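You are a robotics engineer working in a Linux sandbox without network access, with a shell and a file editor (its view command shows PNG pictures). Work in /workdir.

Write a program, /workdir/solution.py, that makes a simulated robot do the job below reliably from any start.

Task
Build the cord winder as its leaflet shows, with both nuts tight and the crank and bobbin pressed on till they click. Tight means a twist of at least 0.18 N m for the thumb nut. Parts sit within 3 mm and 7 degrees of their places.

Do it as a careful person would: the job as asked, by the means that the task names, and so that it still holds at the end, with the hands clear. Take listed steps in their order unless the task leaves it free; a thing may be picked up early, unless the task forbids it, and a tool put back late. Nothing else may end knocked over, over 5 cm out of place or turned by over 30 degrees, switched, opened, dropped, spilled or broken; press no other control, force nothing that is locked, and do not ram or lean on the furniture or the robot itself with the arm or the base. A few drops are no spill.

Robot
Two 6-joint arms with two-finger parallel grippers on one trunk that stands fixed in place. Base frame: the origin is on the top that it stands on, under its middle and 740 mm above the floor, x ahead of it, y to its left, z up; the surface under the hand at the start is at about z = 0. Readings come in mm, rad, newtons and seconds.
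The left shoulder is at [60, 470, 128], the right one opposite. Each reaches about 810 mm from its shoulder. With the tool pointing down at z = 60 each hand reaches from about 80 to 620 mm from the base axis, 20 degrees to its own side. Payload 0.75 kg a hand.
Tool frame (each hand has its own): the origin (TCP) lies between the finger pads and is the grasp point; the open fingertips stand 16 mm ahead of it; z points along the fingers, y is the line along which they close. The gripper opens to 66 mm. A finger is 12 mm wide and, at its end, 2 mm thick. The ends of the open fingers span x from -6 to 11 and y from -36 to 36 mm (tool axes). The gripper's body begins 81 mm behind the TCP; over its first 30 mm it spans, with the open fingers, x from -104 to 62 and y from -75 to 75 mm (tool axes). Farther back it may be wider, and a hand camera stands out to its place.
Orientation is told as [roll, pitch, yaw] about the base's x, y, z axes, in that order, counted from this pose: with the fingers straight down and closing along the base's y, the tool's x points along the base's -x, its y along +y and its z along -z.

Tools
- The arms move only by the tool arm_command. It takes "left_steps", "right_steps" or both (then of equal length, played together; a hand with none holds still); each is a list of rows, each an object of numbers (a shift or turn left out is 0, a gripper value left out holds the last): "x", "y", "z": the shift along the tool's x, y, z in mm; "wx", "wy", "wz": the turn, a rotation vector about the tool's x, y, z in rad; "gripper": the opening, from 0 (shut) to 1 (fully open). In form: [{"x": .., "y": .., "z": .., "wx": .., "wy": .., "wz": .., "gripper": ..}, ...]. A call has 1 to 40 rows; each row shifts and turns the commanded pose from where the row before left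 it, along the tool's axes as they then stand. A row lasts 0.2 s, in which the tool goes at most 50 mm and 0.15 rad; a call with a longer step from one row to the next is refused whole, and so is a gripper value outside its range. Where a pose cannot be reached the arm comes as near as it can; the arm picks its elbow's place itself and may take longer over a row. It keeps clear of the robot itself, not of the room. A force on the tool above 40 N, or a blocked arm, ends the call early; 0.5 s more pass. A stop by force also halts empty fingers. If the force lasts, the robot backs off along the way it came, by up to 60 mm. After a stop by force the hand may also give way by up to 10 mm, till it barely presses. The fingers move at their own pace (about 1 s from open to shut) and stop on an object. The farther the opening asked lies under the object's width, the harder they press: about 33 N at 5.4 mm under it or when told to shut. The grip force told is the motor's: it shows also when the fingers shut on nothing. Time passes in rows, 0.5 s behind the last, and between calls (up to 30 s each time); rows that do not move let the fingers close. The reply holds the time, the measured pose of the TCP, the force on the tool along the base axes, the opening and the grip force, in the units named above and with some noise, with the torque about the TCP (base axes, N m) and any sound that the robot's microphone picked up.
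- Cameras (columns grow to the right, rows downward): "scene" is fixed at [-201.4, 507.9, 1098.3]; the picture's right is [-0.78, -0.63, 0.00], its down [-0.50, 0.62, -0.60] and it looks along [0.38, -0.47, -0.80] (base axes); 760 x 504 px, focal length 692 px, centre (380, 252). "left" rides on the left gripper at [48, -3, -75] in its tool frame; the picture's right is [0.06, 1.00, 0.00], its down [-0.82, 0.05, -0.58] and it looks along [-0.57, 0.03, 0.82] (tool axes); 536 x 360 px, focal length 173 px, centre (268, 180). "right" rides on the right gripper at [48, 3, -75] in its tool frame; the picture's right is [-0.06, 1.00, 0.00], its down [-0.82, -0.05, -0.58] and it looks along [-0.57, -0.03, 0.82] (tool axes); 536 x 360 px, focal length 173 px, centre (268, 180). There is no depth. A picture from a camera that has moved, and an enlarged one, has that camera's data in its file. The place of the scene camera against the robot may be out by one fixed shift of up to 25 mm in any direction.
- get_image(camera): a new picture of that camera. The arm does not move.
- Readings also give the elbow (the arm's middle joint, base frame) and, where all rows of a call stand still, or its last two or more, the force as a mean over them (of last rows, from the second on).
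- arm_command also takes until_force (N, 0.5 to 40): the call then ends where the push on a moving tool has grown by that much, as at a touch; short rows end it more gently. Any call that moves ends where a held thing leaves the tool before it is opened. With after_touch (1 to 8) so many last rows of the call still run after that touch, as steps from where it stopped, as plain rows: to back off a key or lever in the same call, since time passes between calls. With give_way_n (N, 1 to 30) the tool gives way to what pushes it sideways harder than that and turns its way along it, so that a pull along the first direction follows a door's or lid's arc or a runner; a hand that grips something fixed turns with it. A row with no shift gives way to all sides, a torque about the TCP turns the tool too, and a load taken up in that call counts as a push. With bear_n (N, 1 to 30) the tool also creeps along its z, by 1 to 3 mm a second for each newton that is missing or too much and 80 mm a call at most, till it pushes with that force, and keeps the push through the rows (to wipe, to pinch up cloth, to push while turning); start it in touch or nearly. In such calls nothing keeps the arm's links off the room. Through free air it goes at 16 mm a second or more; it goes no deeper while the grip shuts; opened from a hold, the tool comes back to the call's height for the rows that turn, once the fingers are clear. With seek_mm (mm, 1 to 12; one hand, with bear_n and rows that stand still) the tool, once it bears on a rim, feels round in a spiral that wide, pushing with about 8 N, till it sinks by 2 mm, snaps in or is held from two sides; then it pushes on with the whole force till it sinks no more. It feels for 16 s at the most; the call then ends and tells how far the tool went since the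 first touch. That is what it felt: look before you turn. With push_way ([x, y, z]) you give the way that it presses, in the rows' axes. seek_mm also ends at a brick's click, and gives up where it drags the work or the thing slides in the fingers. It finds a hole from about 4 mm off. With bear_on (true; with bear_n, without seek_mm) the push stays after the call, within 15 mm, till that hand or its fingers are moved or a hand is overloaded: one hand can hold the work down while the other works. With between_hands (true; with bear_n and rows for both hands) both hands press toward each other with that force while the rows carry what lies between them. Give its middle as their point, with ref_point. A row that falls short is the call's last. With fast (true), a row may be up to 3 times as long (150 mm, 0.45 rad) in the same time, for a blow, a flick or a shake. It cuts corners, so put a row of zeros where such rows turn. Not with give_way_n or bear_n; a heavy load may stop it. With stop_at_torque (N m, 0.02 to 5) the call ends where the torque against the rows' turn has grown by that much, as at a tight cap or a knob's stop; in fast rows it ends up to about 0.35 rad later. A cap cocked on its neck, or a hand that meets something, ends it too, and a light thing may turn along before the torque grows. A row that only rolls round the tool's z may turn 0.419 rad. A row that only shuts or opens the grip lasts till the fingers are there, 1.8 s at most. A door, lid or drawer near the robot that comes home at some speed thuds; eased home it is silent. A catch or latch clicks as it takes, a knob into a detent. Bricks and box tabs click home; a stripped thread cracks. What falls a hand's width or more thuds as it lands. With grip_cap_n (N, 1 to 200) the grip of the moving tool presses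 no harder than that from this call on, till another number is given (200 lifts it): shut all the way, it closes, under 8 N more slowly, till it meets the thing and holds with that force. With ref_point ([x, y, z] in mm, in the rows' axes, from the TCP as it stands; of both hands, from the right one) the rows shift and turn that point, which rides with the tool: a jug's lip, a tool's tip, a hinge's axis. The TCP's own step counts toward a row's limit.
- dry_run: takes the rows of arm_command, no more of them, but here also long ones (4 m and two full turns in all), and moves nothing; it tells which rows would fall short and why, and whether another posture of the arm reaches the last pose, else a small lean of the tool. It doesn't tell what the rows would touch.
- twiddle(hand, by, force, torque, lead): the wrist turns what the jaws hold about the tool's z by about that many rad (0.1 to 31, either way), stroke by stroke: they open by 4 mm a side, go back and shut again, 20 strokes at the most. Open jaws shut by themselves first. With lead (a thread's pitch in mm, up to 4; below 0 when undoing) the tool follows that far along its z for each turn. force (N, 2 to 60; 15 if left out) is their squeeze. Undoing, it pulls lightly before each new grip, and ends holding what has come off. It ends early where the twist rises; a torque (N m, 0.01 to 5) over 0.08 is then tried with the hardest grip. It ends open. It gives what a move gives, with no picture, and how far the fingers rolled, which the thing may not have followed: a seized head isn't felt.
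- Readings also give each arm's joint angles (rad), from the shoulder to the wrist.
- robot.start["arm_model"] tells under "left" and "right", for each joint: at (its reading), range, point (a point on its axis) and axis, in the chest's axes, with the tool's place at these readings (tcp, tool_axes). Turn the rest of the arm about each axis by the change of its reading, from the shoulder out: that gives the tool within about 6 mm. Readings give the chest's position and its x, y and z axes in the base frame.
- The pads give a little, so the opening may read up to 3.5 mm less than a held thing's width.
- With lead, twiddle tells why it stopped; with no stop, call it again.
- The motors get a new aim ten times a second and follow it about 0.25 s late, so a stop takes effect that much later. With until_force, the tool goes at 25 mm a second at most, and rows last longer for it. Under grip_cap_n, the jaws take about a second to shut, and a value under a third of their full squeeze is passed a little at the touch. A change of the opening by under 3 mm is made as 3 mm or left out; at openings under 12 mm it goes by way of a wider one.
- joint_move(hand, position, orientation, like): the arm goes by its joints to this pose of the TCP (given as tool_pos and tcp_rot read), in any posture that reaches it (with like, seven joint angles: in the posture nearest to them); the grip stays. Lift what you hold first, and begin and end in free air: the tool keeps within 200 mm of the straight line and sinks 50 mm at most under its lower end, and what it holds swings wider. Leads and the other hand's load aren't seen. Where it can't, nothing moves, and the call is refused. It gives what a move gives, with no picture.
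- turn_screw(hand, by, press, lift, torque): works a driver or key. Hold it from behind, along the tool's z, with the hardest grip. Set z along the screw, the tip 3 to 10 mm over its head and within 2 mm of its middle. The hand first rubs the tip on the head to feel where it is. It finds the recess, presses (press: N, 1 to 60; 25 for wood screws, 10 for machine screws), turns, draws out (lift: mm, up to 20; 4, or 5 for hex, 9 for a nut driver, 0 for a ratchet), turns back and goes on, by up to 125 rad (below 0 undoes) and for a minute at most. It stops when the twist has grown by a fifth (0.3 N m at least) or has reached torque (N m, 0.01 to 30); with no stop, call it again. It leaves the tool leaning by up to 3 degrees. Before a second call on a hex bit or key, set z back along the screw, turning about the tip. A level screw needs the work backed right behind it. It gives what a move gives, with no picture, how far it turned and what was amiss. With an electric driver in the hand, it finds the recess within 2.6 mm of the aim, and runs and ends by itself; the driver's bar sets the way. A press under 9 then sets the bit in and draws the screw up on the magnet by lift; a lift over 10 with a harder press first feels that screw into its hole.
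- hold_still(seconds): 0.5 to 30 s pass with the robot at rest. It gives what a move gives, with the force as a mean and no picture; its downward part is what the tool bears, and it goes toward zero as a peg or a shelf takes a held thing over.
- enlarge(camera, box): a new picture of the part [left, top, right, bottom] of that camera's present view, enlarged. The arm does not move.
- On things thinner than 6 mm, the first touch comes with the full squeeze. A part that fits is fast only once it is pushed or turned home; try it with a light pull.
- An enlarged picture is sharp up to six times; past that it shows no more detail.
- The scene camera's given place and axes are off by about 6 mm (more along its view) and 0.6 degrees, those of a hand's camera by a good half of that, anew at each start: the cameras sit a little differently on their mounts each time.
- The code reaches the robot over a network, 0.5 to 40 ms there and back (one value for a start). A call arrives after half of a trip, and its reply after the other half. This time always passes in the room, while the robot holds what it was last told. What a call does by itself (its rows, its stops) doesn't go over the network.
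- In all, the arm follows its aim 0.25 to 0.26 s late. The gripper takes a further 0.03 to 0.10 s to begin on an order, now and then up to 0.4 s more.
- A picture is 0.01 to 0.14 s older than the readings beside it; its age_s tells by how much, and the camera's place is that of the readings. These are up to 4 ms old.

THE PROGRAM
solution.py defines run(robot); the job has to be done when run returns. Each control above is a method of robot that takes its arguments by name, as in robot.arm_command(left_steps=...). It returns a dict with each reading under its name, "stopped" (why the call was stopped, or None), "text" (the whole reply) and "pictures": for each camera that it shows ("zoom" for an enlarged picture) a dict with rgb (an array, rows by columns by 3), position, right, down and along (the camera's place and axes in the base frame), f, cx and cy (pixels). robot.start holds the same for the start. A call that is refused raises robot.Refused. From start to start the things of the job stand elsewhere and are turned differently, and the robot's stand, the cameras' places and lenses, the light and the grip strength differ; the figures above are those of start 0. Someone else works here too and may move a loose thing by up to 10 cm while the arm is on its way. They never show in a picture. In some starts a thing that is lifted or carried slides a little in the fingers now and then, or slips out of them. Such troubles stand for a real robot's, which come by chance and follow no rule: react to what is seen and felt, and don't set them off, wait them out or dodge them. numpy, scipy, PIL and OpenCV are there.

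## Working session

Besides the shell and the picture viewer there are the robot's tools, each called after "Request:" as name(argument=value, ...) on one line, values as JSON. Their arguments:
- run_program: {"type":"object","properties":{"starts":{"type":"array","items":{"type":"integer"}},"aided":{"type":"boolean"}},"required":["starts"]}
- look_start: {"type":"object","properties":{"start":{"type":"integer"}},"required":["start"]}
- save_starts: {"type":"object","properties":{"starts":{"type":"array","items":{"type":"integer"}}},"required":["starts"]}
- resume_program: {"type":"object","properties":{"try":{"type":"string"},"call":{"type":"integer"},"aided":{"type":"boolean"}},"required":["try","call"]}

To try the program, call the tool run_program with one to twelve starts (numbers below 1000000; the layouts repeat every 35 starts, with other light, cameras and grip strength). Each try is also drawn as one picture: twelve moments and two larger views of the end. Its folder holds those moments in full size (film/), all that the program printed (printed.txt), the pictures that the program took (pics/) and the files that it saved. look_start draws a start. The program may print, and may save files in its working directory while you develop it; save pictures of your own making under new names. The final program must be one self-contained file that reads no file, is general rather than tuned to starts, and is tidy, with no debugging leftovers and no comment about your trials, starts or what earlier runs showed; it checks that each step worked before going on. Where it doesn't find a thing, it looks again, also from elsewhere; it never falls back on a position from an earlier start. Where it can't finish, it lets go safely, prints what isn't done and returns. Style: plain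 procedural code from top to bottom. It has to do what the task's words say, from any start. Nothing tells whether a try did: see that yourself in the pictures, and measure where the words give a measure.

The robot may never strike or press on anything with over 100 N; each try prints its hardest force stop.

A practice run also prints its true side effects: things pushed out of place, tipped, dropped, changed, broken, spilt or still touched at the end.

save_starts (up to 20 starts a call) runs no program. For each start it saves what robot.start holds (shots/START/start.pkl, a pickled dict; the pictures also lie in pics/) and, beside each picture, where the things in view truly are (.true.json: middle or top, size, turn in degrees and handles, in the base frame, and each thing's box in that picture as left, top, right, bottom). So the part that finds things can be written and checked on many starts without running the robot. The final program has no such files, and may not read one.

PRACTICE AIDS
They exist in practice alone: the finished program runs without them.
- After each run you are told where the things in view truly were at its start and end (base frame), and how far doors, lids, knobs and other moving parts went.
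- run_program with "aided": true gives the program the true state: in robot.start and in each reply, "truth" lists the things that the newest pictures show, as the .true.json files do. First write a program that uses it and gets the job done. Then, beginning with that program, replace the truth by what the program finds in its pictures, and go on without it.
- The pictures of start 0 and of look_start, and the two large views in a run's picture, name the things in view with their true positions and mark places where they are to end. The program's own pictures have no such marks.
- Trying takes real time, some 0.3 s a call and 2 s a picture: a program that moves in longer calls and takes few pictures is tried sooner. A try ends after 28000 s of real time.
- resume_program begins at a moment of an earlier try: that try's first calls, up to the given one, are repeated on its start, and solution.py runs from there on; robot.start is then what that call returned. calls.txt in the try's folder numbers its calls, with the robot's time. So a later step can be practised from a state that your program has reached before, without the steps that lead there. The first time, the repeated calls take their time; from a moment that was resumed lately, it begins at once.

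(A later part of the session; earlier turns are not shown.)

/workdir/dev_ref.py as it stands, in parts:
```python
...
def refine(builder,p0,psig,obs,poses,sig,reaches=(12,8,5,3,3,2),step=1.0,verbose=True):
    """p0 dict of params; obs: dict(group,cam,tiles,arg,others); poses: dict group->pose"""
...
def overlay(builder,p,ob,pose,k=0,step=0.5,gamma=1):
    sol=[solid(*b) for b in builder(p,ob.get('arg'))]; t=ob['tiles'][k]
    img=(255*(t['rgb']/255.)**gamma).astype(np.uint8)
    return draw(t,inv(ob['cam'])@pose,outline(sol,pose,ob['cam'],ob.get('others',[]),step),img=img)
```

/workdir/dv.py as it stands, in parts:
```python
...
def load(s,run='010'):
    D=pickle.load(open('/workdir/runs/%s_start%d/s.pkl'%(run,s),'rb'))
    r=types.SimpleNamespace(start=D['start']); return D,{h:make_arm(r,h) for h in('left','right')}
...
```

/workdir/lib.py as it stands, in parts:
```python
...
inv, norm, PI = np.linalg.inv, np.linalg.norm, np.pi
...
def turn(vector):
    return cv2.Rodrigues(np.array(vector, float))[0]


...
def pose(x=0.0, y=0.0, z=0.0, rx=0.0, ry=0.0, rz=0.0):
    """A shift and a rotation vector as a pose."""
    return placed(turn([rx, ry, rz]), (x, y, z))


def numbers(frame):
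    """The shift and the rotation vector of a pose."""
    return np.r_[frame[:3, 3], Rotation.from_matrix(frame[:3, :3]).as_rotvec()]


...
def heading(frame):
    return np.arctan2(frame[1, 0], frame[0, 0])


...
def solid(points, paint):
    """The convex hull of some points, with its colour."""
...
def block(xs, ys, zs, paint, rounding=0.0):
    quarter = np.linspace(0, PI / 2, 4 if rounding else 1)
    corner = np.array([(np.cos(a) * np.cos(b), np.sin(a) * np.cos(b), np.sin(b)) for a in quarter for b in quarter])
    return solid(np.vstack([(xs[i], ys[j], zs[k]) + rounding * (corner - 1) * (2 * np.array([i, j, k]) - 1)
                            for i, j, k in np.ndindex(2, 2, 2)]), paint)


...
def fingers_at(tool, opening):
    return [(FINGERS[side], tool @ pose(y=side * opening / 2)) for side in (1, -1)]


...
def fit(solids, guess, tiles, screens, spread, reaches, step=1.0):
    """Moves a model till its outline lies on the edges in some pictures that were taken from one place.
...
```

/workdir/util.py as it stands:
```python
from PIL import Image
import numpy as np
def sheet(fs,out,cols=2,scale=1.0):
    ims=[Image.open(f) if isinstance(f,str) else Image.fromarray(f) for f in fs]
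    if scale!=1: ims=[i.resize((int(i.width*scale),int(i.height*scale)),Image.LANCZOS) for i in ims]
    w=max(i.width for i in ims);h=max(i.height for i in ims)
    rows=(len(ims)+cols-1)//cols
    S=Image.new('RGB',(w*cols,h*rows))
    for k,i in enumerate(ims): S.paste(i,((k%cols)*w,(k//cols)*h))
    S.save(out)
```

```bash
cd /workdir && cat > t18.py <<'EOF'
import pickle,sys,json
import numpy as np, lib
import dev_geo as G, dev_ref as R
from util import sheet
from lib import pose,numbers,inv,PI
S=pickle.load(open('runs/013_start2/shots.pkl','rb'))
L=G.lathe; Dm=G.drum
def teeth(p,n,paint):
    out=[]
    for k in range(n):
        P=np.array([(r,s*w,z) for r,w in ((p['r0']-1,p['w0']),(p['r1'],p['w1']),(p['r2'],p['w2']),(p['r3'],p['w3'])) for s in(1,-1) for z in (0,p['t'])])
        out.append((P@lib.turn([0,0,2*PI*k/n]).T,paint))
    return out+[(Dm(p['r0'],0,p['t'],0.01),paint),(Dm(p['hr'],p['t']-1,p['hz'],0.5),paint)]
def shaft(p): return [(L([(p['s1'],16),(p['s1'],p['z1']-p['c1']),(p['s1']-p['c1'],p['z1'])]),'steel'),(L([(p['s2'],p['z1']-1),(p['s2'],p['z2']-p['c2']),(p['s2']-p['c3'],p['z2'])]),'steel')]
def ring(p):
    out=[]
    for k in range(12):
        P=[((p['R']+p['r']*np.cos(b))*np.cos(a),p['r']*np.sin(b),p['zc']+(p['R']+p['r']*np.cos(b))*np.sin(a)) for a in np.linspace(k,k+1,3)*PI/6 for b in np.arange(8)*PI/4]
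        out.append((np.array(P),'steel'))
    return out
M={
'white bush':(lambda p,a:[(Dm(p['r'],0,p['h'],p['c']),'white')],dict(r=9,h=8,c=0.6),dict(h=0.05,c=0.3)),
'black pillar':(lambda p,a:[(Dm(p['r'],0,p['h'],p['c']),'black')],dict(r=8,h=26,c=0.6),dict(h=0.05,c=0.3)),
'thumb nut':(lambda p,a:[(Dm(p['r'],p['l'],p['h'],p['c']),'brass'),(Dm(p['r2'],0,p['l']+1,0.3),'brass')],dict(r=12.7,l=3,h=13,c=0.6,r2=8),dict(h=0.1,c=0.3,r2=0,l=2)),
'empty bobbin':(lambda p,a:[(Dm(p['r'],0,p['t'],p['c']),'blue'),(Dm(p['r'],p['h']-p['t'],p['h'],p['c']),'blue'),(Dm(p['r2'],1,p['h']-1,0.1),'blue2')],dict(r=19,t=3,h=30,c=0.5,r2=9),dict(h=0.1,c=0.3)),
'cord spool':(lambda p,a:[(Dm(p['r'],0,p['t'],p['c']),'pale'),(Dm(p['r'],p['h']-p['t'],p['h'],p['c']),'pale'),(Dm(p['r2'],p['t'],p['h']-p['t'],0.5),'pink')],dict(r=21,t=4,h=50,c=0.5,r2=19),dict(h=0.1,c=0.3)),
'cord guide':(lambda p,a:[(L([(p['b']-0.6,0),(p['b'],0.6),(p['b'],p['z1']),(p['b2'],p['z2']),(p['b3'],p['z3'])]),'green'),(Dm(p['r'],p['z3']-1,p['zc']-p['R'],0.01),'steel')]+ring(p),dict(b=9,z1=28,b2=7,z2=33,b3=4,z3=36,R=5,r=1.1,zc=50),dict(z1=2,z2=0.5,z3=2,zc=0.5,r=0.3)),
'medium gear':(lambda p,a:teeth(p,14,'yellow'),dict(r0=17.3,w0=2.0,r1=19.7,w1=2.2,r2=21.7,w2=1.7,r3=23.6,w3=0.8,t=9,hr=9,hz=17),dict(r1=0.3,r2=0.1,hz=0.3)),
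'small gear':(lambda p,a:teeth(p,10,'teal')+shaft(p),dict(r0=11.3,w0=1.8,r1=14,w1=2.2,r2=15.8,w2=1.7,r3=17.6,w3=0.8,t=9,hr=9,hz=17,s1=6,z1=25,c1=0.5,s2=4,z2=55,c2=2,c3=0.8),dict(r1=0.3,r2=0.1,hz=1,c1=0.2,c2=0.5,c3=0.3,z2=0.2,z1=2)),
'large gear':(lambda p,a:teeth(p,24,'purple')+shaft(p),dict(r0=32.3,w0=2.4,r1=34.5,w1=2.3,r2=36.5,w2=1.8,r3=38.6,w3=0.9,t=9,hr=9,hz=17,s1=6,z1=41,c1=0.5,s2=4,z2=53,c2=2,c3=0.8),dict(r1=0.3,r2=0.1,hz=1,c1=0.2,c2=0.5,c3=0.3,z2=0.2,z1=2)),
'crank':(lambda p,a:[(Dm(p['r'],0,p['h'],p['c']),'red'),(G.block(5,p['l'],-p['w'],p['w'],p['z0'],p['t'],1.2),'red'),(L([(p['k0'],p['t']-1),(p['k1'],p['z1']),(p['k2'],p['z2']),(p['k3'],p['z3']),(p['k4'],p['z4'])],p['kx']),'pale')],dict(r=11,h=15,c=0.7,l=47,w=7,z0=0,t=8,kx=38,k0=3.5,k1=7,z1=18,k2=7.7,z2=25,k3=7,z3=32,k4=5,z4=36),dict(z1=0.5,z2=0.5,z3=0.5,z4=0.2,c=0.3,z0=0.2)),
}
out=[]
for name in sys.argv[1:] or M:
    b,p0,ps=M[name]; obs=[];poses={}
    sol=[lib.solid(*x) for x in b(p0,None)]
    for i,s in enumerate(S):
        if s['name']!=name: continue
        t=s['tiles'][0]; t['fingers']=lib.fingers_at(t['tool'],t['opening']); tr=s['truth']; c=tr['centre']
        T0=pose(c[0],c[1],0,rz=np.radians(tr['yaw']))
        if name=='crank': cands=[pose(*c)@pose(rz=np.radians(tr['yaw']))@pose(rx=a)@pose(ry=0)@pose(rz=e)@pose(-18,0,-18) for a in(PI/2,-PI/2) for e in (0,)]
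        elif 'gear' in name: cands=[T0@pose(rz=a) for a in (0,PI/int({'l':24,'m':14,'s':10}[name[0]]))]
        elif 'guide' in name: cands=[T0,T0@pose(rz=PI/2)]
        else: cands=[T0]
        res=[lib.fit(sol,T@pose(dx,dy),[t],[],[8,8,3 if name!='crank' else 8]+([0.02,0.02,0.1] if name!='crank' else [0.1]*3),(6,4,2,1,0.6),0.5) for T in cands for dx,dy in ((0,0),(4,0),(-4,0),(0,4),(0,-4))]
        k=max(range(len(res)),key=lambda k:res[k][1].mean()); T,w,_=res[k]
        print(name,i,k//5,(numbers(inv(T0)@T)*[1,1,1,57.3,57.3,57.3]).round(1),T[2,3].round(1),'%.2f'%w.mean())
        poses[i]=T; obs.append(dict(group=i,cam=t['camera'],tiles=[dict(rgb=t['rgb'],f=t['f'],cx=t['centre'][0],cy=t['centre'][1])],others=[]))
        if name!='crank': poses[i]=pose(T[0,3],T[1,3],0,rz=lib.heading(T))
    p,poses=R.refine(b,p0,ps,obs,poses,[3,3,0.5,0.004,0.004,0.05] if name!='crank' else [1,1,1,0.05,0.05,0.05],(8,5,3,3,2,2),0.4)
    out+=[R.overlay(b,p,ob,poses[ob['group']],step=0.7,gamma=0.7) for ob in obs[-3:-1]]
    if name=='crank': print([ (P[2]).round(3) for P in poses.values()])
sheet(out,'pics/a.png',4,0.9)
EOF
python3 t18.py
```

```text
white bush 0 0 [ 1.9  3.1  1.5  0.1 -0.4  0.2] 1.5 0.85
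white bush 1 0 [ 2.9  3.8  1.3 -0.6 -0.1 -0. ] 1.3 0.83
white bush 2 0 [ 3.   3.3  1.5  0.  -0.   0. ] 1.5 0.85
rms 0.21 px, support 0.84 r=9.09(0.03) h=8.00(0.05) c=0.48(0.06)
black pillar 13 0 [-3.3  2.   0.3 -0.6 -0.6 -5.2] 0.3 0.85
black pillar 14 0 [-3.   3.1  0.5  0.7  0.2 -3.6] 0.5 0.85
black pillar 15 0 [-3.8  2.1  0.5  0.1  0.2  0.2] 0.5 0.86
rms 0.23 px, support 0.86 r=7.98(0.03) h=26.00(0.05) c=0.36(0.07)
thumb nut 24 0 [-1.2  3.   0.4 -0.8 -1.  -0.6] 0.4 0.76
thumb nut 25 0 [-1.8  3.2  0.1 -0.4 -1.3 -1.3] 0.1 0.75
thumb nut 26 0 [-1.4  2.9  0.8 -0.   0.   1.1] 0.8 0.75
rms 0.74 px, support 0.72 r=12.85(0.05) l=3.66(0.48) h=13.00(0.10) c=0.66(0.24)
empty bobbin 31 0 [-4.5 -0.2 -0.  -0.4  0.2  0.2] -0.0 0.85
empty bobbin 32 0 [-4.4 -0.1 -0.2  0.  -0.  -0.8] -0.2 0.84
empty bobbin 33 0 [-4.5 -0.1 -0.1  0.1  0.   0.4] -0.1 0.85
empty bobbin 34 0 [-4.  -0.3 -0.2  0.1 -0.  -0.2] -0.2 0.86
rms 0.33 px, support 0.85 r=18.97(0.04) t=3.06(0.15) h=30.02(0.10) c=0.51(0.08) r2=9.04(0.05)
cord spool 16 0 [-0.8 -4.3  0.1 -0.2  0.1 -0. ] 0.1 0.86
cord spool 17 0 [-0.9 -4.  -0.   0.1  0.1  1.8] -0.0 0.84
cord spool 18 0 [-1.1 -4.3 -0.1  0.1  0.2  0.2] -0.1 0.85
cord spool 19 0 [-0.8 -4.  -0.1  0.1 -0.1  0.1] -0.1 0.86
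rms 0.30 px, support 0.85 r=20.98(0.04) t=3.80(0.14) h=49.97(0.10) c=0.35(0.09) r2=19.03(0.04)
cord guide 20 1 [ 0.6  4.1  1.3 -0.5  0.5 89.2] 1.3 0.80
cord guide 21 1 [-0.9  4.2 -1.6  0.6  0.1 91.4] -1.6 0.72
cord guide 22 1 [ 1.2  2.8 -0.8 -1.2  0.4 90.2] -0.8 0.72
cord guide 23 1 [-0.1  4.2  1.6  0.4  0.5 89.9] 1.6 0.85
rms 0.39 px, support 0.77 b=8.94(0.03) z1=30.27(0.22) b2=6.80(0.36) z2=32.87(0.42) b3=4.06(0.86) z3=36.12(0.87) R=5.72(0.06) r=0.94(0.03) zc=49.94(0.20)
medium gear 7 1 [-0.6  3.4 -0.6  0.4  0.2 13. ] -0.6 0.81
medium gear 8 1 [-0.8  3.5 -0.3  2.  -0.  13. ] -0.3 0.77
medium gear 9 1 [-1.   3.2 -0.4  1.1  2.  12.8] -0.4 0.72
medium gear 10 1 [-0.7  3.2 -0.1  0.1 -0.3 12.9] -0.1 0.86
rms 0.30 px, support 0.84 r0=17.40(0.04) w0=2.13(0.07) r1=19.90(0.18) w1=2.21(0.03) r2=21.70(0.09) w2=1.79(0.05) r3=23.70(0.05) w3=0.81(0.03) t=7.94(0.08) hr=8.96(0.28) hz=17.02(0.25)
small gear 11 0 [ 4.3 -2.2  0.1 -0.   0.4 -0.1] 0.1 0.71
small gear 12 0 [ 3.9 -1.9 -0.3 -0.1  0.  -0.3] -0.3 0.83
rms 0.35 px, support 0.83 r0=11.38(0.07) w0=2.02(0.13) r1=14.06(0.24) w1=2.12(0.07) r2=15.80(0.10) w2=1.62(0.07) r3=17.71(0.06) w3=0.79(0.06) t=8.11(0.14) hr=9.01(0.25) hz=17.00(0.50) s1=6.08(0.06) z1=25.88(0.36) c1=0.49(0.20) s2=4.03(0.04) z2=55.04(0.17) c2=1.81(0.35) c3=0.90(0.19)
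large gear 3 0 [ 4.3  1.5 -0.1  0.   0.2  0.4] -0.1 0.80
large gear 4 0 [ 3.6  1.8 -0.6 -0.5 -0.5  0.3] -0.6 0.81
large gear 5 1 [ 3.4  1.3 -0.4  0.6 -0.3 15.2] -0.4 0.83
large gear 6 0 [ 4.3  1.4 -0.   0.1 -0.3  0.2] -0.0 0.85
rms 0.26 px, support 0.84 r0=32.49(0.07) w0=2.87(0.10) r1=34.52(0.29) w1=2.34(0.07) r2=36.52(0.09) w2=1.85(0.06) r3=38.74(0.07) w3=0.77(0.04) t=8.09(0.13) hr=9.00(1.00) hz=17.00(1.00) s1=5.98(0.03) z1=41.37(0.31) c1=0.50(0.20) s2=4.02(0.06) z2=53.01(0.16) c2=1.63(0.28) c3=0.95(0.18)
crank 27 0 [-14.1  21.6   7.5  90.7  -1.2  -1.2] 7.5 0.62
crank 28 0 [-15.   21.6   9.5  86.8   2.4  -3.9] 9.5 0.57
crank 29 0 [-16.5  18.9   9.2  88.6   2.7   1.1] 9.2 0.60
crank 30 0 [-15.1  21.3   9.6  91.8   2.   -2.7] 9.6 0.69
rms 0.40 px, support 0.82 r=11.15(0.05) h=13.86(0.15) c=0.59(0.11) l=47.43(0.17) w=6.95(0.08) z0=0.26(0.08) t=8.58(0.13) kx=38.47(0.14) k0=2.64(0.13) k1=8.04(0.08) z1=19.09(0.25) k2=8.43(0.07) z2=24.99(0.49) k3=8.53(0.07) z3=31.00(0.23) k4=6.17(0.10) z4=36.13(0.14)
[array([-0.06 ,  0.997,  0.056,  7.65 ]), array([-0.087,  0.996,  0.036,  9.031]), array([-0.083,  0.996,  0.011, 10.005]), array([-0.054,  0.997, -0.06 , 10.223])]
```

View /workdir/pics/a.png

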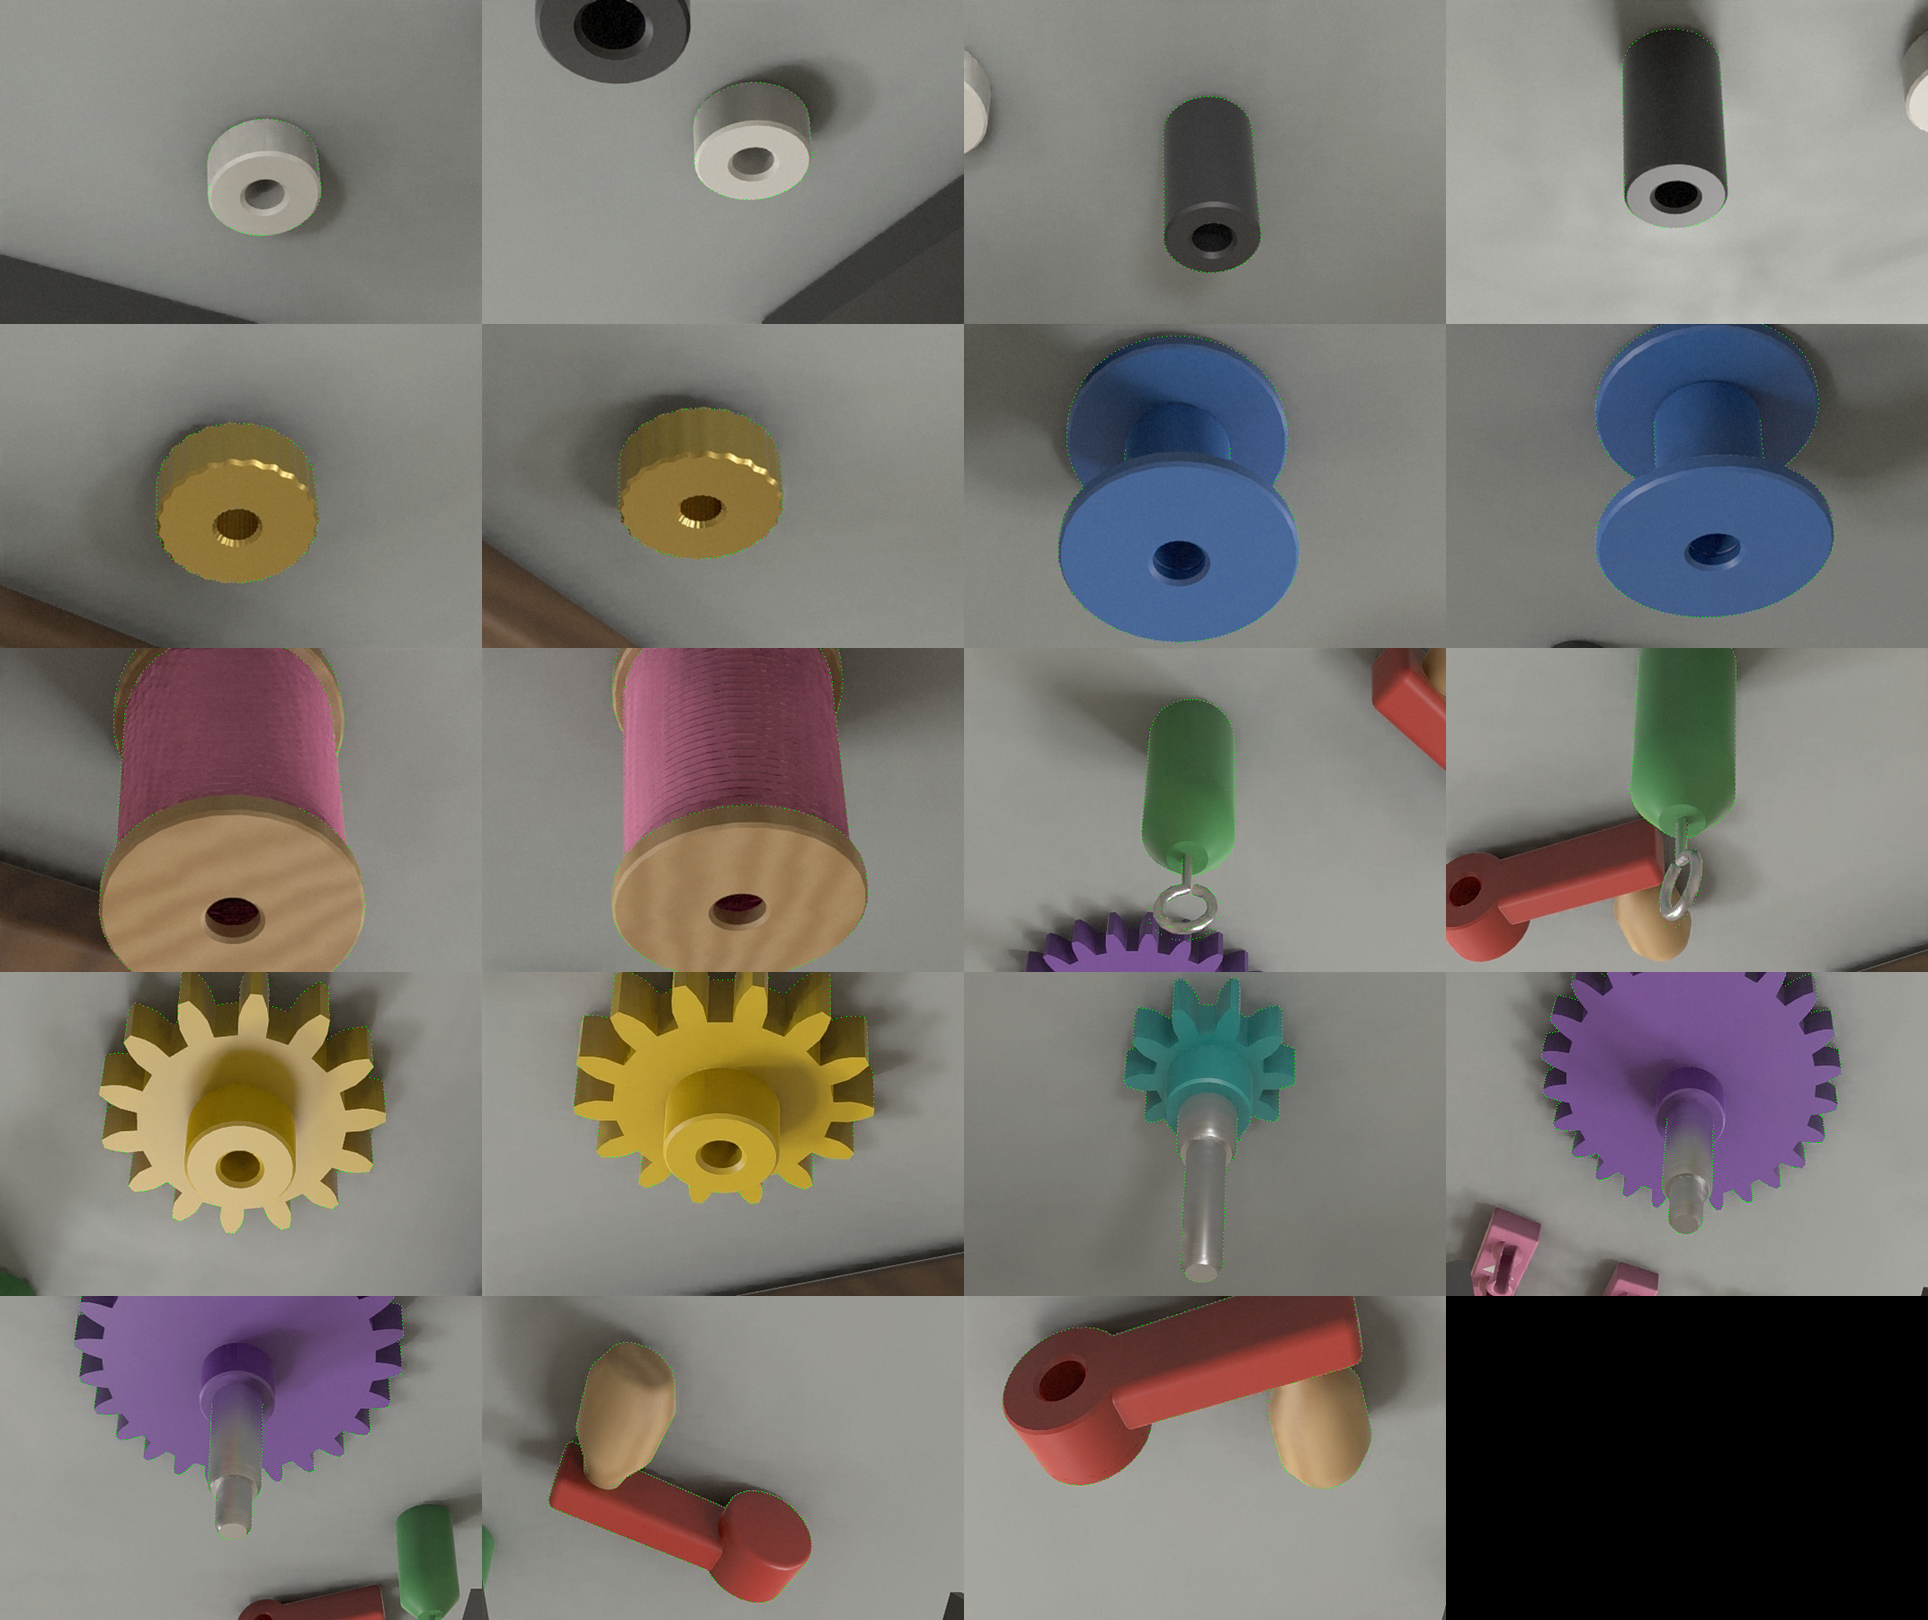

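```bash
cd /workdir && sed -i "s/dict(b=9,z1=28,b2=7,z2=33,b3=4,z3=36,R=5,r=1.1,zc=50),dict(z1=2,z2=0.5,z3=2,zc=0.5,r=0.3)/dict(b=9,z1=30,b2=6.8,z2=33,b3=4,z3=36,R=4.6,r=1.1,zc=49.5),dict(z1=2,z2=0.5,z3=2,zc=1.5,r=0.3,b=0.03)/; s/dict(r=11,h=15,c=0.7,l=47,w=7,z0=0,t=8,kx=38,k0=3.5,k1=7,z1=18,k2=7.7,z2=25,k3=7,z3=32,k4=5,z4=36),dict(z1=0.5,z2=0.5,z3=0.5,z4=0.2,c=0.3,z0=0.2)/dict(r=11,h=14,c=0.6,l=47,w=7,z0=0,t=8,kx=38,k0=2.7,k1=8,z1=19,k2=8.4,z2=25,k3=8.4,z3=31,k4=6,z4=36),dict(z1=1.5,z2=0.5,z3=1.5,z4=0.5,c=0.3,z0=0,r=0.02,l=0.1)/" t18.py && python3 t18.py 'cord guide' crank | grep -v "^c" && python3 - <<'EOF'
from dv import *
a=np.array(Image.open('pics/a.png'))
sheet([a[:,:964],a[:,964:],'runs/004_start0/cover0.png'],'pics/a.png',1,1)
EOF
```

```text
rms 0.32 px, support 0.82 b=8.97(0.02) z1=30.16(0.20) b2=6.63(0.39) z2=32.94(0.45) b3=4.04(0.83) z3=36.06(0.86) R=4.96(0.12) r=1.02(0.03) zc=49.06(0.25)
rms 0.41 px, support 0.82 r=11.00(0.02) h=13.40(0.13) c=0.39(0.09) l=47.01(0.09) w=6.80(0.07) t=8.29(0.11) kx=38.13(0.10) k0=2.71(0.12) k1=8.07(0.08) z1=19.16(0.27) k2=8.34(0.06) z2=25.00(0.50) k3=8.53(0.07) z3=30.28(0.26) k4=6.20(0.10) z4=35.66(0.13)
[array([-0.079,  0.995,  0.061,  9.499]), array([-0.089,  0.995,  0.043, 10.001]), array([-8.2000e-02,  9.9700e-01,  2.0000e-03,  1.0989e+01]), array([-0.121,  0.991, -0.057, 13.129])]
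```

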